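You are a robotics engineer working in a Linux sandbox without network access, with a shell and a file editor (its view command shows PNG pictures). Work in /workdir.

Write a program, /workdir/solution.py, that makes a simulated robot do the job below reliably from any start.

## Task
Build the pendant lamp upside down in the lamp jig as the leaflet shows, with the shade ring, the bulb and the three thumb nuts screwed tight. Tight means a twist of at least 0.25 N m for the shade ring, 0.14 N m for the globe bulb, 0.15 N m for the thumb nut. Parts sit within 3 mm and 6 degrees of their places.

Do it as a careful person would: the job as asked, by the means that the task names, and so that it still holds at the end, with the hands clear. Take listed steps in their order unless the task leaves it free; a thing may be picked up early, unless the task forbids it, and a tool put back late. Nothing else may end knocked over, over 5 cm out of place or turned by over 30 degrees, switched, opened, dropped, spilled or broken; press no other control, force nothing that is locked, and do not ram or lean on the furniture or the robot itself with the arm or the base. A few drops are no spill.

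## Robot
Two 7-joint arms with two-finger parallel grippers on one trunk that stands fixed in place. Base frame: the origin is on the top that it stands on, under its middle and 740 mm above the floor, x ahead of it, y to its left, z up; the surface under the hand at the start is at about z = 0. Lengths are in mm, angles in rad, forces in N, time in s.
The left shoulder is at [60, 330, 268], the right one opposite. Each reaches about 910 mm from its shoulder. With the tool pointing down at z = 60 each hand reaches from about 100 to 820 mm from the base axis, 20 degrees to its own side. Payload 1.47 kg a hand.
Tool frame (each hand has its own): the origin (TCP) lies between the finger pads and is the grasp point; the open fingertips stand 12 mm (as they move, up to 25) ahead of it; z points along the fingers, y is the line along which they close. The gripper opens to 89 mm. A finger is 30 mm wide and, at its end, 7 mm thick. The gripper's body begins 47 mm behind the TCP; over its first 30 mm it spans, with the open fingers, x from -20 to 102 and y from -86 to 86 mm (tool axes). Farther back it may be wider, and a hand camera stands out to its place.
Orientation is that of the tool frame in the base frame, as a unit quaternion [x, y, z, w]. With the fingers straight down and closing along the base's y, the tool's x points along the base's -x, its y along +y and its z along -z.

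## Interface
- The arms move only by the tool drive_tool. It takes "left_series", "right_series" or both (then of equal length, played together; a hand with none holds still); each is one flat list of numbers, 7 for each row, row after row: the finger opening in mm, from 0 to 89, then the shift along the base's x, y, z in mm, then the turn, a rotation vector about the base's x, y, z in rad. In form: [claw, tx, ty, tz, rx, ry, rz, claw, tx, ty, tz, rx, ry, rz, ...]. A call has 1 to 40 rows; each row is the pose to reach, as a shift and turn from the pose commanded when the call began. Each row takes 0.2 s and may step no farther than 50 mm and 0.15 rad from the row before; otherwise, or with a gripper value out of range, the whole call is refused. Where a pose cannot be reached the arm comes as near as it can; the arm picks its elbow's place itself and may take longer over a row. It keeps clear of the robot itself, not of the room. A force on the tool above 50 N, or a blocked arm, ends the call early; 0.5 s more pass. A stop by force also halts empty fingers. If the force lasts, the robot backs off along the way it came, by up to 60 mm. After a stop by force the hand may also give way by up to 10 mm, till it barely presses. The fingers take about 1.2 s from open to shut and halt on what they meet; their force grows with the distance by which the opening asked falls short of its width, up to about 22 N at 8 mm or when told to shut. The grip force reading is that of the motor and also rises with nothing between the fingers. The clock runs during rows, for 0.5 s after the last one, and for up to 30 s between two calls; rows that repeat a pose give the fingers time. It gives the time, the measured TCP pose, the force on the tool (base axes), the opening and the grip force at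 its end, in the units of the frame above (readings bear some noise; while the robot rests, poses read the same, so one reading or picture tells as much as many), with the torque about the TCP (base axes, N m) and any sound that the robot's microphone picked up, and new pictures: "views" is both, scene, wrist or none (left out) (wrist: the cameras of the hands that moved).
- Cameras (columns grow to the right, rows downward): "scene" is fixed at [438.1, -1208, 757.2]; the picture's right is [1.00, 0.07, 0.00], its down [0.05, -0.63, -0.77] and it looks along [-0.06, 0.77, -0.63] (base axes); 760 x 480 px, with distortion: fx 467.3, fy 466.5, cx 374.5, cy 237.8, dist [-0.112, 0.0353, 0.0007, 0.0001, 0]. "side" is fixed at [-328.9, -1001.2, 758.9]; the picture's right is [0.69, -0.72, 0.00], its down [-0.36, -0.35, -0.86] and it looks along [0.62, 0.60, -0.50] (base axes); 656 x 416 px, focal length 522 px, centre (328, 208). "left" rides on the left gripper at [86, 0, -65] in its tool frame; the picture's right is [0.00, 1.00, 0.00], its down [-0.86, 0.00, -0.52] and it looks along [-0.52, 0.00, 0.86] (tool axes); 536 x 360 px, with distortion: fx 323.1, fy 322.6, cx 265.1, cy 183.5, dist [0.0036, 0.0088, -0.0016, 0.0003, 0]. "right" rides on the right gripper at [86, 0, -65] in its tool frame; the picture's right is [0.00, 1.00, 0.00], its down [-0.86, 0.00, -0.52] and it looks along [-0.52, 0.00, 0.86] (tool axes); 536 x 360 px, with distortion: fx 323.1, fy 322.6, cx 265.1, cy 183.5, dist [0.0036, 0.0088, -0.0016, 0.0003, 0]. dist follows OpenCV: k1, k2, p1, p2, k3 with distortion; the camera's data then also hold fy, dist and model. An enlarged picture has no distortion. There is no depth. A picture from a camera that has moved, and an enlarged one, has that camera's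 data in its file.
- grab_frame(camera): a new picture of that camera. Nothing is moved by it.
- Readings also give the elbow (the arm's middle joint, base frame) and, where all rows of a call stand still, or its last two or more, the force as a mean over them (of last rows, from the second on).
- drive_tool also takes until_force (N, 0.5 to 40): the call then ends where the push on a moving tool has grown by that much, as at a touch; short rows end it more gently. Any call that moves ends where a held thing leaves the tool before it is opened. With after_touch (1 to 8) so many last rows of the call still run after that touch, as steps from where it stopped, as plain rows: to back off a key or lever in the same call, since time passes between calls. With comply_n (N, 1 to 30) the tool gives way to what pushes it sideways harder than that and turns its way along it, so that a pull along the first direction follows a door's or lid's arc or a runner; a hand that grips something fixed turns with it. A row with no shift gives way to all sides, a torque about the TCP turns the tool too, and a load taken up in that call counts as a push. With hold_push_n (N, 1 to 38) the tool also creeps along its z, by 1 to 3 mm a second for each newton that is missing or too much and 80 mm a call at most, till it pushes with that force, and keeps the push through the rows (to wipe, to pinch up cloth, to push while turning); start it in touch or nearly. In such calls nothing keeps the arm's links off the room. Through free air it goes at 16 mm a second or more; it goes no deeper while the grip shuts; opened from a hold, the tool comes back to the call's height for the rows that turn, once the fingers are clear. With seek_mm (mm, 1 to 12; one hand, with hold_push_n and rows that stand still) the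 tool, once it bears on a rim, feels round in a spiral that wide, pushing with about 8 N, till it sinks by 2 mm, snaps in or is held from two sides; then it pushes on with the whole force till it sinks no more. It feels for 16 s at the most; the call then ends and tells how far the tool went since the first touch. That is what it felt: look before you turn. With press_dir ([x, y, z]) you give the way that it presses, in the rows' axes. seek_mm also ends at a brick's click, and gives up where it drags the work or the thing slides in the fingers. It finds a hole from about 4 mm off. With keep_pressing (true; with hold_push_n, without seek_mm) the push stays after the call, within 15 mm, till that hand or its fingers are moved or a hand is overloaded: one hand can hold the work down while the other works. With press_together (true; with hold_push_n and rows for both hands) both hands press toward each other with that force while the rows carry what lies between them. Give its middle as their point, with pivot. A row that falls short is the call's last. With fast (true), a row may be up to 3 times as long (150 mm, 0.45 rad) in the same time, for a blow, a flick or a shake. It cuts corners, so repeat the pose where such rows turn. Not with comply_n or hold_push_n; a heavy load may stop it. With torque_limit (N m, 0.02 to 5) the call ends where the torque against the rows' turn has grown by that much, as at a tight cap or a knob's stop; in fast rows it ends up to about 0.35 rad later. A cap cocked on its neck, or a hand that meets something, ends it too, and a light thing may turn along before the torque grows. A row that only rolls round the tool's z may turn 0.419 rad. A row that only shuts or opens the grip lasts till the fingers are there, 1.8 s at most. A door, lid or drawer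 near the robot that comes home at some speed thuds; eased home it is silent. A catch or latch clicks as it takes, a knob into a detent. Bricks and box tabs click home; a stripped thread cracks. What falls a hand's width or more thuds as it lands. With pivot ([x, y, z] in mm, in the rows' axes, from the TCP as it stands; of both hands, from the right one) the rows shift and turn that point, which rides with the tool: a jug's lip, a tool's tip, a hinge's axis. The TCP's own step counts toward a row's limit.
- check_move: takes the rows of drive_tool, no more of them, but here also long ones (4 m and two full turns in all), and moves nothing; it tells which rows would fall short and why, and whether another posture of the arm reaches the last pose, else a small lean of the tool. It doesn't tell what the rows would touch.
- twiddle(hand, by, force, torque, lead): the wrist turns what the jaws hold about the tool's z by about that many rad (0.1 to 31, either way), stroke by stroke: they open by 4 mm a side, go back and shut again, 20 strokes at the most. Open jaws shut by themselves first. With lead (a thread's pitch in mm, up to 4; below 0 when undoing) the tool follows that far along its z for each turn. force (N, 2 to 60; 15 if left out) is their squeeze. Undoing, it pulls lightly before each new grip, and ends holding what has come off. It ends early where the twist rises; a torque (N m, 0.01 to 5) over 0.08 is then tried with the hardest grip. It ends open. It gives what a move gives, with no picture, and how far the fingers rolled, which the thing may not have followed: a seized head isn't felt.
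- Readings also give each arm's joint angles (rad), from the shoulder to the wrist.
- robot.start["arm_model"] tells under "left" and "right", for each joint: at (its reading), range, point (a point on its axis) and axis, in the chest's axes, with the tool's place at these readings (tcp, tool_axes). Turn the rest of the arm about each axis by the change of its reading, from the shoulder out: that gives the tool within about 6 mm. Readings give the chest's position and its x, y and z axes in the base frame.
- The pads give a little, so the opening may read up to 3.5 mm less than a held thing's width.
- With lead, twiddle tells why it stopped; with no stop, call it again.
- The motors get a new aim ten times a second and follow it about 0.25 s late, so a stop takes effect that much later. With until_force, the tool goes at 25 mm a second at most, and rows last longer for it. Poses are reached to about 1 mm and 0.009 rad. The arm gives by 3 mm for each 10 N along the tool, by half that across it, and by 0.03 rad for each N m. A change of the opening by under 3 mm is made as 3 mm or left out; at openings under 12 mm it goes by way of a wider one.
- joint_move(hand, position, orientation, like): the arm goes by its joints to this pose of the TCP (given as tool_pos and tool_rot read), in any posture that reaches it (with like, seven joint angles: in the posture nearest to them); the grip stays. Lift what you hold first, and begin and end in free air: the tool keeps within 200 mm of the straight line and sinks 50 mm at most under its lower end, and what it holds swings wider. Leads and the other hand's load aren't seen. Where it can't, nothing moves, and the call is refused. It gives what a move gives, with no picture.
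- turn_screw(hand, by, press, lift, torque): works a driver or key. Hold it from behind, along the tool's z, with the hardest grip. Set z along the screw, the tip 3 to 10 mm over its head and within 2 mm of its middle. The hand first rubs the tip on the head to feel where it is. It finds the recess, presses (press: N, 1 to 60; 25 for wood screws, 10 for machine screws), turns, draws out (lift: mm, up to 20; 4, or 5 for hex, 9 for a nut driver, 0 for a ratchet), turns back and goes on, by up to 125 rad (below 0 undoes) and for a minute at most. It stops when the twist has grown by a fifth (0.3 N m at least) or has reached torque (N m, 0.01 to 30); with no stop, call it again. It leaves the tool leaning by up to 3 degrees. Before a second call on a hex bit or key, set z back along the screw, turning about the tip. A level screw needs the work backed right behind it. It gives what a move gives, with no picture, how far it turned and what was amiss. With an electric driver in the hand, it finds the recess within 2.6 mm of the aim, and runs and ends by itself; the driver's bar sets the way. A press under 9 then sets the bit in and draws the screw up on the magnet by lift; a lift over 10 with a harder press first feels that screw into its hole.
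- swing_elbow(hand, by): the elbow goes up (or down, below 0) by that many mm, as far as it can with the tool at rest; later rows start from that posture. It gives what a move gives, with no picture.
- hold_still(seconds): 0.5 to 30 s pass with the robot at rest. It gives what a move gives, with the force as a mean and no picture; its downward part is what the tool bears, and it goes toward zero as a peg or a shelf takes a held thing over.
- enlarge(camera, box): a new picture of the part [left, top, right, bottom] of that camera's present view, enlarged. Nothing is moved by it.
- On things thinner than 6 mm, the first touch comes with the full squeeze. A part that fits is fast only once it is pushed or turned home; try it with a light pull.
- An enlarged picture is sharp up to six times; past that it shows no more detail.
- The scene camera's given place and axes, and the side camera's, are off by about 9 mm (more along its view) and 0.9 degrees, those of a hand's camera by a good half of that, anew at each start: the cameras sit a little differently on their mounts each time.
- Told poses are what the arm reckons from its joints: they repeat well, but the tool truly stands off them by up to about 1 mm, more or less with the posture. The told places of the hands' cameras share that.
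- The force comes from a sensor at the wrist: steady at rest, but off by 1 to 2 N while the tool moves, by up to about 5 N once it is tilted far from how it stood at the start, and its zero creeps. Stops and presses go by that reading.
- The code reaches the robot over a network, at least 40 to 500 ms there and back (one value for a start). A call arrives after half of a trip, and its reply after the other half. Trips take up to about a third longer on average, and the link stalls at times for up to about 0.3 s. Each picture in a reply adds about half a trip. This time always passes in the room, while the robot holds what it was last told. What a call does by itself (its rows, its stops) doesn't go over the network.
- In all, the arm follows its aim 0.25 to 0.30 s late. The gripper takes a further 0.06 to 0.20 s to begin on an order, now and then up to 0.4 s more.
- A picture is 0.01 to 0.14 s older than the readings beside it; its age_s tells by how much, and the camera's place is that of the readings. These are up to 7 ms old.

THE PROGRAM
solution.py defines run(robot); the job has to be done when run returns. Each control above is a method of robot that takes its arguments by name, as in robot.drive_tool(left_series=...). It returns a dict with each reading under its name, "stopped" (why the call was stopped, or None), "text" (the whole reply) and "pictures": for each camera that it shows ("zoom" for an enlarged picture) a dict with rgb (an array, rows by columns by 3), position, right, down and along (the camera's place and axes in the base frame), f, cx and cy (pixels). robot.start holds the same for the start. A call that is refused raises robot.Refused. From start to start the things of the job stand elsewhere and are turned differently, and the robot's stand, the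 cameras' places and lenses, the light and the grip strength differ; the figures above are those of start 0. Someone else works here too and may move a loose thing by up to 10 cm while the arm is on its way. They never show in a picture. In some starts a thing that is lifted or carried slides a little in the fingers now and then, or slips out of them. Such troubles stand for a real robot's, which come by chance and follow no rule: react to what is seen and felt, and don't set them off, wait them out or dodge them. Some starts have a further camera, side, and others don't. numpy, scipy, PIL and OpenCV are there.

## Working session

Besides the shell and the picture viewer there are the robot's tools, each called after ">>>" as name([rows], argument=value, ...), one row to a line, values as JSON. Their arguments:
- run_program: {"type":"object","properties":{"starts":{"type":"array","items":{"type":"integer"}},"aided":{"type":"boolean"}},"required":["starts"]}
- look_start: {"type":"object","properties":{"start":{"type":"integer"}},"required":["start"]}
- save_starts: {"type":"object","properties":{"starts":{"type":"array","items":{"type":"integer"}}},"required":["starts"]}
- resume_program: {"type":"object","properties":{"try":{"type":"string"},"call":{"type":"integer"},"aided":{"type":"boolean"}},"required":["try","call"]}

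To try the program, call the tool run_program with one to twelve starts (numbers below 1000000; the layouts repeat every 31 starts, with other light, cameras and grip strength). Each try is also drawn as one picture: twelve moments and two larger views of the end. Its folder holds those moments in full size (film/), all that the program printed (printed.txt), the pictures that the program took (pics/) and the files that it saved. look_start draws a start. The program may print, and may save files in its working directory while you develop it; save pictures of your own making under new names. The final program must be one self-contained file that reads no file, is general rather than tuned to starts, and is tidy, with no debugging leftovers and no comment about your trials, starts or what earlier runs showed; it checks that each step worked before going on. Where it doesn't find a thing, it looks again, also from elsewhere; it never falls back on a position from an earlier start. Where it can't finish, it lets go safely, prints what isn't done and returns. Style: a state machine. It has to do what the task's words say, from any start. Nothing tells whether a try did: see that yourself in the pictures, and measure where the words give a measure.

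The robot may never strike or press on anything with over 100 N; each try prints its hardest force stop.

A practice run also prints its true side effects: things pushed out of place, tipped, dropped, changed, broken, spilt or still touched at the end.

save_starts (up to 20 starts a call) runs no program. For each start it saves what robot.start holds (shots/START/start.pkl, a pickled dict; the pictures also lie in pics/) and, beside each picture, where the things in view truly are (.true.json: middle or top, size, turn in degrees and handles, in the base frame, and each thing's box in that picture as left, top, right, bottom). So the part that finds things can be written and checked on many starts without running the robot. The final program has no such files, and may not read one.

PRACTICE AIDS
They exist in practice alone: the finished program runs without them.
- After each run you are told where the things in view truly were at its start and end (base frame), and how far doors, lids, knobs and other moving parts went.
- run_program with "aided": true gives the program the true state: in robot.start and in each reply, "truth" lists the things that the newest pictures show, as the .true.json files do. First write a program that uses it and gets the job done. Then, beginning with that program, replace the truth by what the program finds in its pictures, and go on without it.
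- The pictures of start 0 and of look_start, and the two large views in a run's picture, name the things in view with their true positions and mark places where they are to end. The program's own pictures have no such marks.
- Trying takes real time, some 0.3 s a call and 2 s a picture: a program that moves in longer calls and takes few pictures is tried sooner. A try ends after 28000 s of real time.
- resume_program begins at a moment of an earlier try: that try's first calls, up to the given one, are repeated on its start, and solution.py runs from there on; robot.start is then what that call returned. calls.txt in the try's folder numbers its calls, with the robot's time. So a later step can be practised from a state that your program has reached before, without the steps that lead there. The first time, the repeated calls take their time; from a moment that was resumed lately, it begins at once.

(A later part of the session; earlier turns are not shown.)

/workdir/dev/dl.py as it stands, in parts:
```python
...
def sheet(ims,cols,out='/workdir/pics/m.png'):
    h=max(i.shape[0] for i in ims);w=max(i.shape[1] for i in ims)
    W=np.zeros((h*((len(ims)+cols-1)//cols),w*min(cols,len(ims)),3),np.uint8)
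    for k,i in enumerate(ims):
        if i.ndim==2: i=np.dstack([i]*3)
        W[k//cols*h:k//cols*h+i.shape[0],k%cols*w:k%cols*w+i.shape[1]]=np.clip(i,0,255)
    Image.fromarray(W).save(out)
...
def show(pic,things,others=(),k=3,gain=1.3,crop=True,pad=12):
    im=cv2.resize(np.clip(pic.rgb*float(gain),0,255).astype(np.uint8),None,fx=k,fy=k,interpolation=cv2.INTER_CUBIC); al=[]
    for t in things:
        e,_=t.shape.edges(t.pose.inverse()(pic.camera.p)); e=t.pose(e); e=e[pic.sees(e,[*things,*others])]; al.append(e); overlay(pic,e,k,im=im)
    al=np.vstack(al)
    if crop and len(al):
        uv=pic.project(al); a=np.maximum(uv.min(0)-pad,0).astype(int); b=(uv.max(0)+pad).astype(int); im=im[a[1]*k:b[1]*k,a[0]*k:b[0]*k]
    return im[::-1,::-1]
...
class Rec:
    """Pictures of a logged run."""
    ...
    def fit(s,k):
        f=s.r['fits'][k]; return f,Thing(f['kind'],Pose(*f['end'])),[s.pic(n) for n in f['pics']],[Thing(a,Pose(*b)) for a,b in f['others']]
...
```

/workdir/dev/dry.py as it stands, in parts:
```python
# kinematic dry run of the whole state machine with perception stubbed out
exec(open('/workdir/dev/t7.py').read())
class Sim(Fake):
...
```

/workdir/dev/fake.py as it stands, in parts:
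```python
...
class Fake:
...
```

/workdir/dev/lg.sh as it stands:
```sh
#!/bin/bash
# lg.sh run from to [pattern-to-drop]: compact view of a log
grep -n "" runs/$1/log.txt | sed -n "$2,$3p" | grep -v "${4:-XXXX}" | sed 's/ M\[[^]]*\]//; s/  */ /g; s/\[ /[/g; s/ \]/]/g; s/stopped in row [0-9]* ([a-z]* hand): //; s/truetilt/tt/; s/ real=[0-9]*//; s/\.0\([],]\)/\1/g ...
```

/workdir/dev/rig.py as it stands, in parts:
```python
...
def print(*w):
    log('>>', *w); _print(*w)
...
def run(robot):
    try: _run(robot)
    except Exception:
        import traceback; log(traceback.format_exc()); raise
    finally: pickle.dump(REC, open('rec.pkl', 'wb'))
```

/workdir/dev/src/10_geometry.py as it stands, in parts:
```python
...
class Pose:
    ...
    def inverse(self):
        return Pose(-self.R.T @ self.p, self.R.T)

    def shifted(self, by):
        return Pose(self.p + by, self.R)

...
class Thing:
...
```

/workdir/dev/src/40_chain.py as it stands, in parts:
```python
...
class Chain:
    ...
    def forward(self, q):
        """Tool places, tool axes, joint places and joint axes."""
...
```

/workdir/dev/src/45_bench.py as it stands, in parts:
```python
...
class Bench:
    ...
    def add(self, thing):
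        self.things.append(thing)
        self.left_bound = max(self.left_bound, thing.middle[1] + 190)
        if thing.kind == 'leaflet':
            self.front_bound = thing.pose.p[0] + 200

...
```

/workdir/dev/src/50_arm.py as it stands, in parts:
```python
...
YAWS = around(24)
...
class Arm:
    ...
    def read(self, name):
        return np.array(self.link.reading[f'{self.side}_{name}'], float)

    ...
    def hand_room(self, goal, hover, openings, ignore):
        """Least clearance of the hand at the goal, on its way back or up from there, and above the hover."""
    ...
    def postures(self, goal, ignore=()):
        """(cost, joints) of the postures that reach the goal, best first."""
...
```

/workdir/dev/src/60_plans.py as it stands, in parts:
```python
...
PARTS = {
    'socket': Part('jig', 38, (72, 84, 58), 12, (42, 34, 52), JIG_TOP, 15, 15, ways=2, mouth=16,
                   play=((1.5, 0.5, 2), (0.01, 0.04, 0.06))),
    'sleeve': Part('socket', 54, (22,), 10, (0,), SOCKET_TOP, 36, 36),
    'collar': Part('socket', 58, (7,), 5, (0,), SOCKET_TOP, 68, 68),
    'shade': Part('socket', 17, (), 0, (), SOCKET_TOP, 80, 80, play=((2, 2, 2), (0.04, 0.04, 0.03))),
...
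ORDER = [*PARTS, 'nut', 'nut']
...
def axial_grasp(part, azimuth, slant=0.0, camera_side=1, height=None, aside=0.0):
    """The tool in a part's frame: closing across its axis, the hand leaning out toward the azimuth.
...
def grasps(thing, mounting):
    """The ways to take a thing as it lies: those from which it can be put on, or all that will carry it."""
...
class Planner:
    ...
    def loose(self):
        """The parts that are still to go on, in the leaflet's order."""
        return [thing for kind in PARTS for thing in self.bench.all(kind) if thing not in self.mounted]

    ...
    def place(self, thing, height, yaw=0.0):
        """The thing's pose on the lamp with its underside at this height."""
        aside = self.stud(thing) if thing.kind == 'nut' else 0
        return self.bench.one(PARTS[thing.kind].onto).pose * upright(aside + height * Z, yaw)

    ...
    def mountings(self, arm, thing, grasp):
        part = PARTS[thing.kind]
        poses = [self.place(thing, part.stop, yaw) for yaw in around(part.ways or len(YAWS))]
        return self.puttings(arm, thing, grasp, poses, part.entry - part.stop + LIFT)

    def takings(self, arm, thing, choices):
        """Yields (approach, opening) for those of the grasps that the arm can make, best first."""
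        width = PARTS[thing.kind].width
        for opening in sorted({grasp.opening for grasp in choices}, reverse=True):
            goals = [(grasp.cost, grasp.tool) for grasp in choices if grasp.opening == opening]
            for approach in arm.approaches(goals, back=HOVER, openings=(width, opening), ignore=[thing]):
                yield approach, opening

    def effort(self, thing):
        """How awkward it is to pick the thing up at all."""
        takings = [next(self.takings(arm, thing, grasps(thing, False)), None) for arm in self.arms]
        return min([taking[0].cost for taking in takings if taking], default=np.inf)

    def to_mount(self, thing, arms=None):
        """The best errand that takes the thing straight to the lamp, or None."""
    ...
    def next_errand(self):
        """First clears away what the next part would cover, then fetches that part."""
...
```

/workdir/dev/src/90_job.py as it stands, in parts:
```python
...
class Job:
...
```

```bash
cd /workdir && cat dev/t7.py | head -60; cat > dev/rj.py <<'EOF'
# rebuild a Job from a logged moment: j=rejob('030_start8',-1)
exec(open('/workdir/dev/t7.py').read())
def rejob(run,k=-1,call=None):
    R=Rec(run); S=int(run.split('start')[1])%31; B=R.r['bench']
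    n,things,joints=B[k] if call is None else [b for b in B if b[0]<=call][-1]
    r=Fake(S); j=Job(r); j.R=R; j.n=n
    for kind,pose,m in things:
        t=Thing(kind,Pose(*pose)); j.bench.add(t)
        if m: j.planner.mounted.append(t)
    j.planner.mounted.sort(key=lambda t:ORDER.index(t.kind))
    for a in j.arms: setq(j,a,joints[a.side])
    return j
def setq(j,a,q):
    p,f,_,_=a.chain.forward(q); d={f'{a.side}_joint angles':list(q),f'{a.side}_tool_pos':list(p[0]),f'{a.side}_tool_rot':list(Rotation.from_matrix(f[0]).as_quat())}
    a.link.reading.update(d); a.link.robot.r.update(d)
EOF
cat > /tmp/a.py <<'EOF'
exec(open('/workdir/dev/rj.py').read())
j=rejob('030_start8'); P=j.planner; print([t.kind for t in P.mounted],[(t.kind,t.pose.p) for t in P.loose])
t=P.loose[0]; print(P.place(t,90).p)
for a in j.arms:
    tk=list(islice(P.takings(a,t,grasps(t,True)),3)); print(a.side,[(round(x[0].cost,1),x[1]) for x in tk])
    g=axial_grasp(PARTS['nut'],0).inverse()
    for yaw in YAWS[::2]:
        goal=(P.place(t,90.5,yaw)*g.inverse()).shifted(3*Z); print('  ',round(np.degrees(yaw)),round(a.hand_room(goal,goal.shifted(55*Z),(22,34),[t]),1),len(a.postures(goal,[t])),end=';')
    print()
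EOF
python3 /tmp/a.py
```

```text
exec(open('/workdir/dev/dl.py').read()); exec(open('/workdir/dev/fake.py').read())
LY={9:(56,(555,-184),10),13:(46,(566,-278),-1),10:(95,(527,-205),-24),15:(95,(556,-132),83),19:(95,(365,-210),150),25:(95,(421,-235),-102),30:(95,(381,-358),193)}
def world(s):
    T=true_things(s); L=s%31; J={4:(405,270),26:(405,320),16:(305,-130)}.get(L,(405,-130))
    for t in T:
        if t.kind=='socket' and L in LY: d,c,y=LY[L]; t.pose=upright((*c,0),np.radians(y))*resting('socket',d)*upright((0,0,0),np.pi/2)
        if t.kind=='bulb' and L in(9,13): t.pose=t.pose.turned(turn(Z*np.radians(72)),t.middle)
        if t.kind in('shade','guard'): t.pose.p[2]=0
    return T+[Thing('jig',upright((*J,0),np.pi/2))]
if __name__=='__main__' and sys.argv[0].endswith('t7.py'):
  for s in [int(a) for a in sys.argv[1:]]:
    link=Link(Fake(s)); bench=Bench(); L,R=Arm(link,'left',bench),Arm(link,'right',bench); L.other,R.other=R,L
    for t in world(s): bench.add(t)
    pl=Planner(bench,[L,R]); out=[]; t0=time.time(); worst=0
    while pl.loose:
        t1=time.time(); e=pl.next_errand(); worst=max(worst,time.time()-t1)
        if e is None: out.append('STUCK '+pl.loose[0].kind); break
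        t=e.thing; tag=f'{e.arm.side[0].upper()}:{t.kind[:4]}'+(f'/{np.degrees(angle_between(e.approach.goal.axis,-Z)):.0f}' if e.approach.goal.axis[2]>-.99 else '')+(f'({e.approach.cost:.0f})' if e.approach.cost>2 else '')
        if e.spot: out.append(tag+f'>{e.spot.p[0]:.0f},{e.spot.p[1]:.0f}'); t.pose=e.spot; pl.moves[t]+=1
        else:
            g=e.approach.goal.inverse()*t.pose; m=next(pl.mountings(e.arm,t,g)); out.append(tag+(f'[{m.cost:.0f}]' if m.cost>2 else '')); t.pose=(m.goal*g).shifted(Z*(PARTS[t.kind].seat-PARTS[t.kind].stop-3)); pl.mounted.append(t)
        e.arm.parked=False; e.arm.other.parked=True
    print(s,f'{time.time()-t0:.0f}s/{worst:.0f}',' '.join(out),flush=True)
['socket', 'sleeve', 'collar', 'shade', 'washer', 'ring', 'bulb', 'guard'] [('nut', array([ 280.25, -318.38,   -0.1 ])), ('nut', array([ 146.88, -178.03,   -1.2 ])), ('nut', array([ 316.26, -457.56,   -1.58]))]
[ 513.18 -128.23  187.13]
left [(np.float64(1.4), 40), (np.float64(1.4), 40), (np.float64(1.4), 40)]
   0 1.4 11;   30 -6.3 11;   60 -9.9 11;   90 -6.7 11;   120 -9.9 7;   150 -6.7 7;   180 1.4 11;   210 -6.3 11;   240 -9.9 11;   270 -6.7 11;   300 -9.9 11;   330 -6.7 11;
right []
   0 1.4 11;   30 -6.3 11;   60 -9.9 11;   90 -6.7 11;   120 -9.9 11;   150 -6.7 11;   180 1.4 11;   210 -6.3 2;   240 -9.9 11;   270 -6.7 11;   300 -9.9 11;   330 -6.7 11;
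```

```bash
cd /workdir && cat > /tmp/a.py <<'EOF'
exec(open('/workdir/dev/rj.py').read())
j=rejob('030_start8'); P=j.planner
for t in P.loose:
  print(t.pose.p, np.degrees(t.pose.yaw), np.degrees(t.pose.tilt), 'mount',P.to_mount(t) is not None, 'effort',P.effort(t))
  for a in j.arms:
    for ap,op in islice(P.takings(a,t,grasps(t,True)),2):
        g=ap.goal.inverse()*t.pose
        rooms=[round(a.hand_room(gl,gl.shifted(55*Z),(22,34),[t]),1) for gl in [(P.place(t,90.5,y)*g.inverse()).shifted(3*Z) for y in YAWS]]
        print('  ',a.side,round(ap.cost,1),np.degrees(g.yaw).round(1),max(rooms),len(list(P.mountings(a,t,g))))
print([(t.kind,t.pose.p.round(1),np.degrees(t.pose.tilt).round(1)) for t in j.bench.things])
print(P.next_errand())
EOF
python3 /tmp/a.py; grep -n "nut" runs/030_start8/log.txt | cut -c1-200 | head -20
```

```text
[ 280.25 -318.38   -0.1 ] -15.000000000000046 0.0 mount True effort 1.3669597397465743
   left 1.4 -135.0 1.4 4
   left 1.4 -120.0 1.4 4
[ 146.88 -178.03   -1.2 ] 0.0 0.0 mount False effort 2.3797090543203643
[ 316.26 -457.56   -1.58] 0.0 0.0 mount True effort 1.2387124693974285
   right 1.2 -30.0 1.4 4
   right 1.2 -15.0 1.4 4
[('leaflet', array([ 577. , -156.1,    0. ]), np.float64(0.0)), ('shade', array([ 404.4, -130.3,   95.7]), np.float64(1.1)), ('guard', array([ 403.8, -131.1,  176.9]), np.float64(0.5)), ('block', array([ 485. , -311.6,   -1.1]), np.float64(0.0)), ('jig', array([ 403.9, -131. ,    0.9]), np.float64(0.0)), ('bulb', array([ 404.4, -130.3,   95.7]), np.float64(1.1)), ('collar', array([ 404.6, -130.5,   83.7]), np.float64(1.1)), ('ring', array([ 404.3, -130.2,  102.7]), np.float64(1.1)), ('socket', array([ 405.5, -131.4,   15.7]), np.float64(1.1)), ('washer', array([ 404.4, -130.3,   98.7]), np.float64(1.1)), ('rest', array([329.4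, -10.3,  -0. ]), np.float64(0.0)), ('nut', array([ 280.3, -318.4,   -0.1]), np.float64(0.0)), ('nut', array([ 146.9, -178. ,   -1.2]), np.float64(0.0)), ('nut', array([ 316.3, -457.6,   -1.6]), np.float64(0.0)), ('sleeve', array([ 405. , -130.9,   51.7]), np.float64(1.1))]
Errand(arm=<__main__.Arm object at 0x7f4845545fd0>, thing=<__main__.Thing object at 0x7f484555a5d0>, opening=40, approach=Approach(cost=np.float64(1.3669597397465743), goal=<__main__.Pose object at 0x7f48431131d0>, hover=<__main__.Pose object at 0x7f4843141130>, joints=array([ 0.96,  0.96,  0.53,  1.04, -0.45,  1.24, -1.18])), spot=None)
23:   have [('leaflet', 719, -156), ('shade', 533, 226), ('guard', 537, -539), ('block', 485, -312), ('jig', 405, -131), ('bulb', 241, -167), ('sleeve', 250, -327), ('collar', 220, 36), ('ring', 436, 
87:   sight@83 40 [(0.66, 440)] moved [ 0.2  0.  -0.5] nut [ 338.8 -234.3   -1.2] tilt 0.0 ERR [-0.2 -1.3 -1.2] truetilt 0 
88:   sight@83 40 [(0.67, 428)] moved [ 0.  -0.1 -0.4] nut [ 146.9 -178.    -1.2] tilt 0.0 ERR [-0.1 -1.  -1.2] truetilt 0 
89:   sight@83 40 [(0.6, 435)] moved [-0.4 -0.6 -0.4] nut [ 316.2 -457.5   -1.6] tilt 0.0 ERR [ 0.2 -1.5 -1.6] truetilt 0 
90:   have [('leaflet', 719, -156), ('shade', 533, 226), ('guard', 537, -539), ('block', 485, -312), ('jig', 404, -131), ('bulb', 242, -168), ('collar', 220, 36), ('ring', 436, 34), ('socket', 404, -1
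114:   sight@102 40 [(0.65, 440)] moved [ 0.2  0.1 -0.4] nut [ 339.  -234.2   -1.5] tilt 0.0 ERR [ 0.  -1.2 -1.5] truetilt 0 
115:   sight@102 40 [(0.66, 429)] moved [ 0. -0. -0.] nut [ 146.9 -178.    -1.2] tilt 0.0 ERR [-0.1 -1.  -1.2] truetilt 0 
116:   sight@102 40 [(0.63, 439)] moved [ 0.  -0.   0.1] nut [ 316.3 -457.6   -1.6] tilt 0.0 ERR [ 0.3 -1.6 -1.6] truetilt 0 
117:   have [('leaflet', 719, -156), ('shade', 533, 226), ('guard', 537, -539), ('block', 485, -312), ('jig', 404, -131), ('bulb', 242, -168), ('collar', 220, 36), ('ring', 436, 34), ('socket', 404, -
218:APPROACH t=335.5 real=1972 left nut spot=[ 280.  -318.6    0. ]
224:   sight@177 150 [(0.58, 142)] moved [-0.4  1.   0.3] nut [ 338.6 -233.1   -1.3] tilt 0.0 ERR [-0.4 -0.1 -1.3] truetilt 0 
239:   sight@190 100 [(0.58, 142)] moved [ 0.3  0.2 -0.1] nut [ 280.3 -318.4   -0.1] tilt 0.0 ERR [ 0.3  0.6 -0.1] truetilt 0 
603:>> Not done: nut, nut, nut.
```

```bash
cd /workdir && grep -n "FAILED" runs/030_start*/log.txt | sed 's/runs.030_start//; s/log.txt://; s/  */ /g' | cut -c1-170; cat > /tmp/a.py <<'EOF'
exec(open('/workdir/dev/dl.py').read())
ims=[]
for s in (0,2,4,5,8,9,10,13,15,17,19,26):
    R=Rec(f'030_start{s}'); n=0
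    for k,f in enumerate(R.r['fits']):
        if max(q[0] for q in f['q'])<=0.33 and n<2:
            n+=1; f,t,pics,o=R.fit(k); im=show(pics[-1],[t],o,k=1,crop=False,gain=1.1)[::-1,::-1].copy(); cv2.putText(im,f'{s} fit{k} {f["kind"]} {f["q"][0][0]}',(5,20),0,0.6,(255,0,0),2); ims.append(im)
sheet(ims,3)
EOF
python3 /tmp/a.py
```

```text
0/585: sight@474 40 [(0.08, 973)] moved [0. 0. 0.] collar [ 131.7 -181.9 -0.6] tilt 0.0 ERR [-22.3 73.1 -0.6] truetilt 0 FAILED
10/305: fit26@238 (0.25, 331) 0.25 moved [0. 0. 0.] ring [ 406.8 -130.2 173.5] tilt 0.1 ERR [ 0.7 -0.2 0.5] truetilt 0 FAILED
10/335: fit27@261 (0.27, 329) 0.27 moved [0. 0. 0.] ring [ 405.3 -131.9 173.5] tilt 0.2 ERR [0.2 0.1 1.5] truetilt 0 FAILED
10/365: fit28@284 (0.27, 328) 0.26 moved [0. 0. 0.] ring [ 405.2 -132.1 173.6] tilt 0.1 ERR [ 0.2 -0.1 0.6] truetilt 0 FAILED
10/395: fit29@307 (0.27, 326) 0.27 moved [-0. 0. 0.] ring [ 404.6 -131.9 172.8] tilt 0.1 ERR [ 0.6 0.1 -0.2] truetilt 0 FAILED
10/425: fit30@330 (0.28, 329) 0.28 moved [0. 0. 0.] ring [ 406.7 -130.3 172.6] tilt 0.1 ERR [-0.3 -0.3 0.6] truetilt 0 FAILED
10/455: fit31@353 (0.25, 329) 0.25 moved [-0. 0. 0.] ring [ 404.9 -132.2 173.4] tilt 0.3 ERR [-0.2 -0.2 1.4] truetilt 0 FAILED
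10/485: fit32@376 (0.26, 329) 0.26 moved [0. 0. 0.] ring [ 404.9 -132. 173. ] tilt 0.4 ERR [-0. 0. 1.] truetilt 0 FAILED
10/514: fit33@398 (0.25, 328) 0.25 moved [0. 0. 0.] ring [ 406.7 -129.8 173.3] tilt 0.0 ERR [0.7 0.2 1.3] truetilt 0 FAILED
13/37: fit0@47 (0.3, 329) 0.31 moved [ 0. -0. 0.] socket [ 528.5 -277.5 40.3] tilt 45.2 ERR [-0.3 0.8 0.2] truetilt 46 FAILED
13/426: fit39@325 (0.08, 129) 0.14 moved [ 0. 0. -0.] bulb [ 404.8 -130.8 171.5] tilt 0.1 ERR [-17.2 9.1 0.5] truetilt 34 FAILED
15/569: fit56@435 (0.3, 126) 0.3 moved [ 0. 0. -0.] bulb [ 404.3 -130.9 139.9] tilt 0.4 ERR [ 1.1 -0.1 -0.1] truetilt 2 FAILED
17/87: sight@85 40 [(0.07, 1160)] moved [0. 0. 0.] sleeve [ 390.5 -246.4 -0.8] tilt 0.0 ERR [ 1.5 79.6 -0.8] truetilt 0 FAILED
19/208: sight@169 40 [(0.11, 1157)] moved [0. 0. 0.] sleeve [ 194. -142.1 -0.9] tilt 0.0 ERR [ 19. -50.1 -0.9] truetilt 0 FAILED
26/83: sight@81 40 [(0.04, 1159)] moved [0. 0. 0.] sleeve [247.9 311. -0. ] tilt 0.0 ERR [-64.1 -37. -0. ] truetilt 0 FAILED
26/518: fit35@387 (0.3, 126) 0.3 moved [0. 0. 0.] bulb [405.3 318.5 140.5] tilt 0.1 ERR [ 1.2 0.6 -0.5] truetilt 1 FAILED
4/283: sight@230 40 [(0.1, 1114)] moved [0. 0. 0.] ring [517.4 268.9 -0.4] tilt 0.0 ERR [-23.6 -58.1 -0.4] truetilt 0 FAILED
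4/562: fit47@435 (0.28, 124) 0.29 moved [ 0. 0. -0.] bulb [405.6 268.7 140.9] tilt 0.3 ERR [ 0.3 0.8 -0.1] truetilt 1 FAILED
4/595: fit49@460 (0.26, 121) 0.26 moved [0. 0. 0.] bulb [405.5 268.4 139.9] tilt 0.3 ERR [ 0.4 0.3 -0.1] truetilt 1 FAILED
8/112: sight@102 40 [(0.02, 1158)] moved [0. 0. 0.] sleeve [ 252.7 -339.8 -1.2] tilt 0.0 ERR [-44.3 67.2 -1.2] truetilt 0 FAILED
9/107: sight@102 40 [(0.06, 1158)] moved [0. 0. 0.] sleeve [483.6 -70.4 -0.1] tilt 0.0 ERR [ 31.6 -78.4 -0.1] truetilt 0 FAILED
```

View /workdir/pics/m.png

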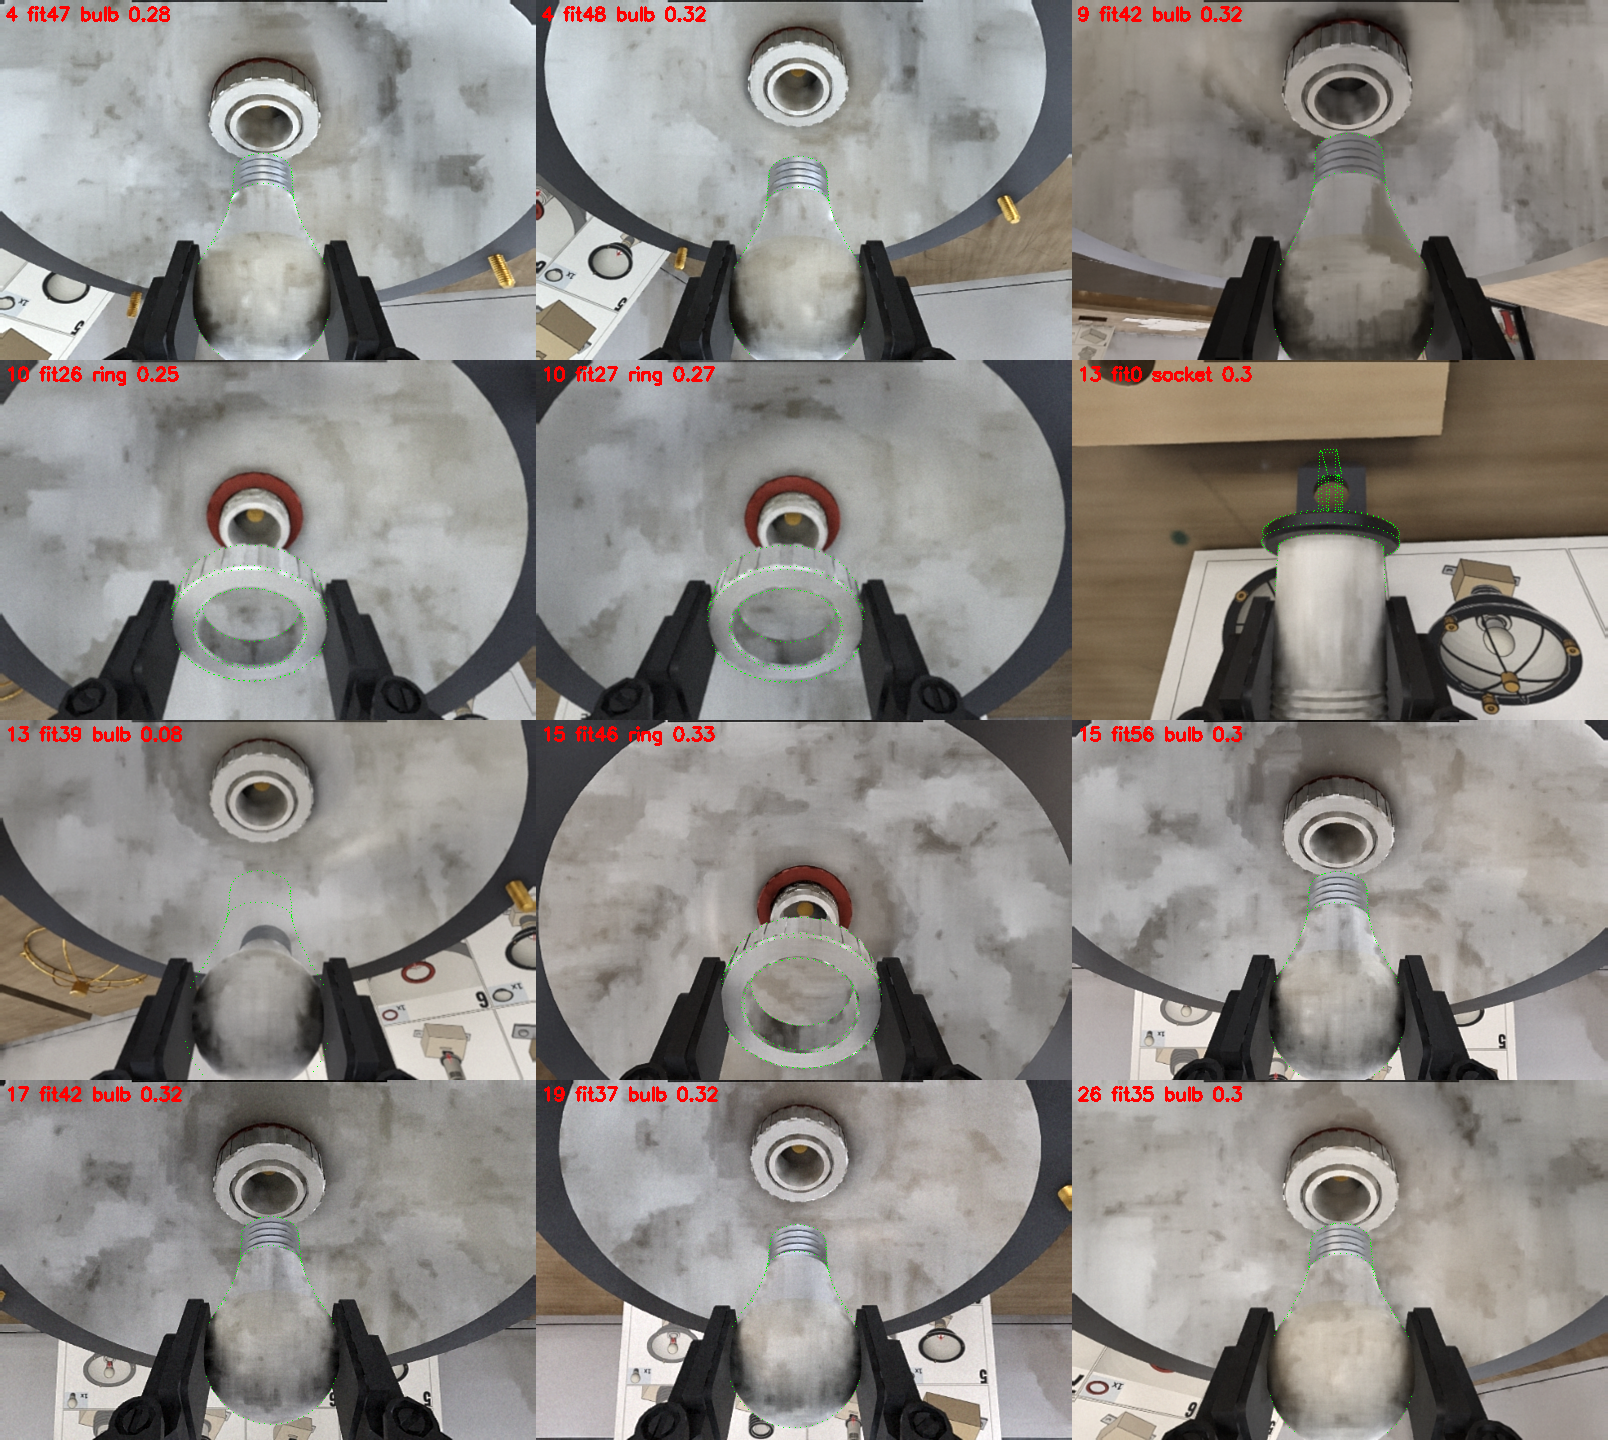

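```bash
cd /workdir && W=200 dev/lg.sh 030_start13 408 452; echo ------; a=$(grep -n "APPROACH.*bulb" runs/030_start0/log.txt | tail -2 | head -1 | cut -d: -f1); grep -n "APPROACH\|>>" runs/030_start0/log.txt | cut -c1-120
```

```text
408: height ring 86.0
409:PLAN t=681.7 
410:APPROACH t=681.7 right bulb spot=None
411: #312 684.0 drive r p[403.8,-131.7,204.4] F[-0.3,-0.1,-0.2] g64.4 
412: #313 685.3 drive r p[403.4,-132,250] F[-0.1,-0.3,-0.1] g64.4 
413: #314 688.6 joint r p[365.4,-419.3,237.7] F[0.2,-0.2,0.3] g64.4 
414: #315 690.6 drive r p[365.5,-418.7,72.8] F[0.3,-0.3,0] g64.4 
415: sight@316 150 [(0.7, 162)] moved [-0.5 0.9 1.1] bulb [438.4 -304.4 12.4] tilt 78.1 ERR [-1.7 -0. 1.1] tt 79 
416:GRIP t=690.6 
417: #317 692.1 drive r p[370.5,-411.3,69.5] F[0.1,-0.7,0.3] g64.4 
418: #318 695.5 driveF r p[391.5,-377.9,42.6] F[0,-0.6,0.2] g64.4 
419: #319 697.5 driveF r p[401.8,-361.3,31.7] F[-0.3,-0.8,-0.2] g64.4 
420: #320 699.3 drive r p[401.6,-361.4,30.7] F[0.1,-0.8,0.2] g45.6 
421: #321 701.4 drive r p[401.8,-361.6,71.5] F[-0.3,-0.2,-0.2] g45.6 
422:ALIGN t=701.4 
423: #322 703.9 drive r p[401.8,-360.9,311] F[-0.3,-0.6,-0.2] g46.0 
424: #323 707.3 joint r p[401.4,-128.8,317.2] F[0,-0.5,-0.2] g46.0 
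425: #324 708.6 drive r p[401.5,-128.8,241.7] F[-0.1,-0.2,-0.1] g46.0 
426: fit39@325 (0.08, 129) 0.14 moved [0. 0. -0.] bulb [404.8 -130.8 171.5] tilt 0.1 ERR [-17.2 9.1 0.5] tt 34 FAILED
427:>> ALIGN: the bulb does not show in the grip
428:RECOVER t=708.6 
429: #326 710.4 drive r p[402.1,-128.9,261.6] F[-0.5,-0.5,-0.1] g46.0 
430:SET_ASIDE t=710.4 
431: #327 716.2 drive r p[401.2,-128.9,306.6] F[0,-0.8,-0.3] g46.0 
432: #328 719.5 joint r p[323.4,-378.1,294.3] F[-0.3,-0.6,-0.3] g46.0 
433: #329 721.5 drive r p[324.4,-377.7,84] F[0,-0.4,0] g46.0 
434: #330 722.5 drive r p[323.1,-378.1,62.6] F[-0.1,-0.7,-0.5] g46.0 
435: #331 723.7 driveF r p[323.1,-378.2,62.2] F[0.1,-0.7,0.2] g46.0 TOUCH
436:>> SET_ASIDE: the bulb does not get down to the table
437:RECOVER t=723.7 
438: #332 725.1 drive r p[323.1,-377.9,82.3] F[-0.2,-0.7,-0.2] g46.0 
439:SET_ASIDE t=725.1 
440: #333 727.1 joint r p[341.7,-384.3,84.2] F[-0.4,-0.4,-0.8] g46.0 
441: #334 728.1 drive r p[339.9,-384.7,62.5] F[-0.6,-0.1,0.8] g46.0 
442: #335 729.6 driveF r p[340.1,-385.1,62.1] F[0,-0.5,-0.3] g46.0 TOUCH
443:>> SET_ASIDE: the bulb does not get down to the table
444:RECOVER t=729.6 
445: #336 730.8 drive r p[339.8,-384.9,81.9] F[-0.2,-0.6,-0.3] g46.0 
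446:SET_ASIDE t=730.8 
447: #337 734.2 joint r p[283.5,-418,84.2] F[0.2,-0.6,-0.4] g46.0 
448: #338 735.2 drive r p[284,-417.3,62.2] F[-0.2,-0.3,-0.1] g46.0 
449: #339 736.7 driveF r p[283.7,-417.9,61.1] F[-0.3,-0.5,-0.2] g46.0 TOUCH
450: #340 737.9 driveF r p[283.7,-418,60.9] F[-0.2,-1,0] g46.0 TOUCH
451:>> SET_ASIDE: the bulb does not get down to the table
452:RECOVER t=737.9 
------
25:APPROACH t=45.5 real=344 right socket spot=None
121:>> INSERT: the socket does not go on
209:>> INSERT: the socket does not go on
300:>> INSERT: the socket does not go on
316:APPROACH t=354.0 real=2310 right socket spot=None
334:>> ALIGN: the right hand finds no way
347:APPROACH t=388.4 real=2458 right socket spot=[335.4 259.5  27.4]
370:APPROACH t=429.5 real=2660 right socket spot=None
472:>> INSERT: the socket does not go on
505:APPROACH t=559.2 real=3438 right sleeve spot=None
563:APPROACH t=622.0 real=3762 left collar spot=None
573:>> GRIP: the fingers have missed the collar
593:APPROACH t=660.8 real=3888 left collar spot=None
630:APPROACH t=706.3 real=4083 left washer spot=[360.  123.1   0. ]
651:APPROACH t=733.6 real=4204 left bulb spot=[ 178.7 -201.4   12.1]
673:APPROACH t=767.9 real=4345 left nut spot=[220.  -16.9   0. ]
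695:APPROACH t=804.2 real=4469 left nut spot=[460.   83.1   0. ]
716:APPROACH t=835.6 real=4625 left shade spot=None
750:APPROACH t=870.7 real=4782 left washer spot=None
789:APPROACH t=906.1 real=5002 left ring spot=None
868:APPROACH t=1071.2 real=5737 left bulb spot=None
890:>> ALIGN: the left hand finds no way
903:APPROACH t=1107.7 real=5859 left bulb spot=None
915:>> ALIGN: stopped in row 5 (left hand): the held thing left the tool; the commanded pose is now the measured one
917:>> Not done: bulb, guard, nut, nut, nut.
```

```bash
cd /workdir && W=200 dev/lg.sh 030_start0 868 917; for s in 4 5 8 9 15 17 19 26; do echo "== $s"; a=$(grep -n "APPROACH.*bulb spot=None" runs/030_start$s/log.txt | head -1 | cut -d: -f1); W=150 dev/lg.sh 030_start$s $((a+1)) $((a+24)) | grep -A3 -B3 "^[0-9]*:ALIGN" | sed 's/^[0-9]*: *//' | sed 's/F\[[^]]*\]//' | tr '\n' '|'; echo; grep "fit.* bulb" runs/030_start$s/log.txt | head -1 | cut -c1-150; done
```

```text
868:APPROACH t=1071.2 left bulb spot=None
869: #672 1073.0 drive l p[404.9,-130.2,205.8] F[-1.3,1.1,-0.4] g64.0 
870: #673 1074.1 drive l p[404.8,-130.2,250.4] F[-1.4,1,-0.7] g64.0 
871: #674 1078.4 joint l p[183.3,-66.1,221.8] F[-1.4,1.4,-0.7] g64.0 
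872: #675 1079.8 drive l p[183.3,-66.6,71.4] F[-1.6,1.5,-0.7] g64.0 
873: sight@676 150 [(0.69, 163)] moved [-0.7 0.4 -0.2] bulb [177.5 -201.8 10.8] tilt 78.4 ERR [-0.8 0.3 -0.7] tt 79 
874:GRIP t=1079.8 
875: #677 1080.9 drive l p[182.2,-75,66.6] F[-1.3,1.1,-0.7] g64.0 
876: #678 1084.1 driveF l p[181.8,-115.1,40.6] F[-1.9,1.5,-0.5] g64.0 
877: #679 1085.9 driveF l p[179.7,-134.2,28.7] F[-1.7,1.2,-0.3] g64.0 
878: #680 1088.1 drive l p[179.7,-134.2,28.8] F[-1.5,1.3,-0.1] g45.9 
879: #681 1089.9 drive l p[179.7,-133.3,68.8] F[-1.7,1.5,-0.6] g45.9 
880:ALIGN t=1089.9 
881: #682 1092.3 drive l p[179.8,-133.6,279.3] F[-1.8,1.4,-0.8] g45.9 
882: REFUSED joint_move left [405. -126. 287.7] refused: it found no way there; nothing moved
883: REFUSED joint_move left [405. -126. 272.7] refused: it found no way there; nothing moved
884: REFUSED joint_move left [406. -126.2 272.7] refused: it found no way there; nothing moved
885: REFUSED joint_move left [406. -126.2 257.7] refused: it found no way there; nothing moved
886: REFUSED joint_move left [407. -126.6 257.7] refused: it found no way there; nothing moved
887: REFUSED joint_move left [407. -126.6 257.7] refused: it found no way there; nothing moved
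888: REFUSED joint_move left [407.8 -127.3 257.7] refused: it found no way there; nothing moved
889: REFUSED joint_move left [407.8 -127.3 242.7] refused: it found no way there; nothing moved
890:>> ALIGN: the left hand finds no way
891:RECOVER t=1092.3 
892: #683 1094.1 drive l p[179.9,-133.6,299.6] F[-1.5,1.1,-0.6] g45.9 
893:SET_ASIDE t=1094.1 
894: #684 1096.1 joint l p[180.2,-133.4,84.1] F[-1.9,1.4,-0.9] g45.9 
895: #685 1097.0 drive l p[181.6,-133.8,62.4] F[-1.8,1.3,-0.7] g45.9 
896: #686 1100.2 driveF l p[180.4,-133.4,43.7] F[-1.5,1.4,-0.8] g45.9 
897: #687 1103.5 driveF l p[180.9,-134,28.9] F[-1.7,1.6,-0.1] g45.9 TOUCH
898: #688 1104.8 driveF l p[181,-133.9,28.9] F[-1.4,1.8,0.2] g45.9 TOUCH
899: #689 1106.2 drive l p[181,-133.9,28.9] F[-1.7,1.6,-0.6] g57.7 
900: #690 1107.7 drive l p[181.9,-65.7,71.1] F[-1.7,1.2,-0.5] g57.7 
901: sight@691 100 [(0.7, 163)] moved [-0.6 -0.7 -0.8] bulb [178.4 -202.1 11.1] tilt 78.6 ERR [-1.6 0.1 -0.6] tt 79 
902:PLAN t=1107.7 
903:APPROACH t=1107.7 left bulb spot=None
904: #692 1109.1 drive l p[183.4,-65.5,70.9] F[-1.9,1.1,-0.5] g63.6 
905: #693 1110.2 joint l p[182.2,-65.6,70.9] F[-1.8,1.2,-0.7] g63.6 
906: sight@694 150 [(0.7, 163)] moved [0.5 -0. -0.2] bulb [178.9 -202.1 10.9] tilt 78.7 ERR [-1.1 0.1 -0.9] tt 79 
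907:GRIP t=1110.2 
908: #695 1111.2 drive l p[181.4,-75,66.6] F[-1.6,1.2,-0.6] g63.6 
909: #696 1114.5 driveF l p[181.5,-115.4,40.4] F[-1.8,1.5,-0.5] g63.6 
910: #697 1116.3 driveF l p[180.1,-134.5,29] F[-1.6,1.5,-0.9] g63.6 
911: #698 1117.9 drive l p[180.1,-134.4,29] F[-1.9,1.6,-0.8] g45.9 
912: #699 1119.7 drive l p[180,-133.7,68.9] F[-1.9,1.2,-0.8] g45.9 
913:ALIGN t=1119.7 
914: #700 1121.7 drive l p[179.9,-133.6,233.9] F[-1.8,1.3,-0.5] g36.6 the held thing left the tool; the commanded pose is now the measured one
915:>> ALIGN: the held thing left the tool; the commanded pose is now the measured one
916:FINISH t=1121.7 
917:>> Not done: bulb, guard, nut, nut, nut.
== 4
#427 928.4 driveF l p[241.3,-24.7,29.5]  g64.1 |#428 930.2 drive l p[241.1,-24.9,29.5]  g45.5 |#429 932.4 drive l p[241.2,-24.7,69.6]  g45.5 |ALIGN t=932.4 |#430 934.9 drive l p[240.7,-24.2,280.5]  g45.5 |#431 939.3 joint l p[405.2,265.3,289.9]  g45.5 |#432 940.7 drive l p[404.9,265.7,243.6]  g45.5 |
   fit46@433 (0.34, 124) 0.34 moved [ 0.4  1.2 -1. ] bulb [405.7 270.  171.3] tilt 1.0 ERR [ 0.3  1.5 -0.7] truetilt 1 
== 5
#328 767.5 driveF r p[363.6,-364.8,29.8]  g63.7 |#329 769.5 drive r p[363.5,-365.1,30]  g45.8 |#330 771.7 drive r p[364.1,-364.8,69.6]  g45.8 |ALIGN t=771.7 |#331 774.3 drive r p[363.8,-363.7,265.8]  g45.8 |REFUSED joint_move right [406.4 -126.5 350.] refused: it found no way there; nothing moved|REFUSED joint_move right [405.5 -125.9 350.] refused: it found no way there; nothing moved|
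== 8

   fit33@365 (0.38, 140) 0.38 moved [ 2.3  0.  -4.8] bulb [ 413.5 -131.4  168.7] tilt 7.1 ERR [1.3 0.6 0.4] truetilt 8 
== 9
#352 663.0 driveF r p[541.1,-425,29.5]  g63.5 |#353 665.1 drive r p[541,-425.2,29.7]  g46.1 |#354 666.8 drive r p[540.8,-424.5,69.4]  g46.1 |ALIGN t=666.8 |#355 669.0 drive r p[541.2,-425,279.6]  g46.1 |#356 672.5 joint r p[409.3,-126.7,286.9]  g46.1 |#357 673.5 drive r p[408.5,-128.9,242.5]  g46.1 |
   fit41@358 (0.34, 117) 0.35 moved [-0.9 -1.  -0.4] bulb [ 404.5 -132.4  172. ] tilt 0.7 ERR [-0.9 -0.7  0. ] truetilt 0 
== 15
#426 821.7 driveF r p[270.3,-312.3,29.9]  g63.6 |#427 823.3 drive r p[269.7,-311.2,30]  g46.0 |#428 825.2 drive r p[269.8,-311.5,69.7]  g46.0 |ALIGN t=825.2 |#429 827.7 drive r p[269.4,-311.9,265.2]  g46.0 |#430 830.7 joint r p[388.8,-301,350.4]  g46.0 |#431 833.3 joint r p[401.3,-130.9,273.3]  g46.0 |
   fit55@433 (0.36, 126) 0.36 moved [ 2.3 -0.1 -1. ] bulb [ 404.5 -131.8  171.1] tilt 2.9 ERR [ 0.6 -0.8 -0.9] truetilt 1 
== 17
#358 723.9 driveF r p[277.2,-323.5,29.7]  g63.6 |#359 726.3 drive r p[277.2,-323.7,29.7]  g46.0 |#360 728.3 drive r p[276.9,-322.8,69.7]  g46.0 |ALIGN t=728.3 |#361 731.2 drive r p[277.1,-322.7,265.2]  g46.0 |#362 734.4 joint r p[401.7,-130.2,350.4]  g46.0 |#363 735.7 joint r p[401.5,-131.1,272.9]  g46.0 |
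   fit41@365 (0.35, 140) 0.35 moved [ 1.9 -0.  -1.1] bulb [ 405.8 -131.5  169.7] tilt 1.5 ERR [ 1.9 -0.2 -0.4] truetilt 1 
== 19

   fit37@452 (0.32, 140) 0.3 moved [-2.  -0.2 -1. ] bulb [ 404.4 -129.8  171.1] tilt 2.5 ERR [-1.4 -0.3  0.1] truetilt 1 
== 26
#358 676.3 driveF l p[240.3,139.8,29.8]  g64.0 |#359 677.9 drive l p[240.3,139.8,29.8]  g46.0 |#360 679.8 drive l p[240.6,139.8,69.5]  g46.0 |ALIGN t=679.8 |#361 683.2 drive l p[240.9,139.3,264.2]  g46.0 |REFUSED joint_move left [287.3 90.8 350.] refused: it found no way there; nothing moved|REFUSED joint_move left [287.1 90.7 350.] refused: it found no way there; nothing moved|
   fit34@385 (0.35, 124) 0.35 moved [ 1.3  1.5 -0.6] bulb [407.  320.7 171.7] tilt 0.9 ERR [ 1.7  0.1 -0.3] truetilt 1 
```

```bash
cd /workdir && ls runs/030_start0; grep -n "joint_move" runs/030_start0/calls.txt | tail -14 | cut -c1-330; grep -c REFUSED runs/030_start*/log.txt; grep -h REFUSED runs/030_start*/log.txt | sed 's/.*refused: //' | sort | uniq -c
```

```text
calls.txt
film
film.png
log.txt
pics
printed.txt
rec.pkl
solution.py
535:535 778.8 s joint_move
543:543 791.5 s joint_move
554:554 812.9 s joint_move
562:562 825.5 s joint_move
570:570 840.1 s joint_move
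577:577 851.6 s joint_move
590:590 870.7 s joint_move
593:593 875.5 s joint_move
602:602 890.7 s joint_move
619:619 909.9 s joint_move
628:628 925.7 s joint_move
674:674 1078.4 s joint_move
684:684 1096.1 s joint_move
693:693 1110.2 s joint_move
runs/030_start0/log.txt:15
runs/030_start10/log.txt:2
runs/030_start13/log.txt:0
runs/030_start15/log.txt:11
runs/030_start17/log.txt:0
runs/030_start19/log.txt:3
runs/030_start2/log.txt:0
runs/030_start26/log.txt:9
runs/030_start4/log.txt:1
runs/030_start5/log.txt:10
runs/030_start8/log.txt:0
runs/030_start9/log.txt:0
     51 it found no way there; nothing moved
```

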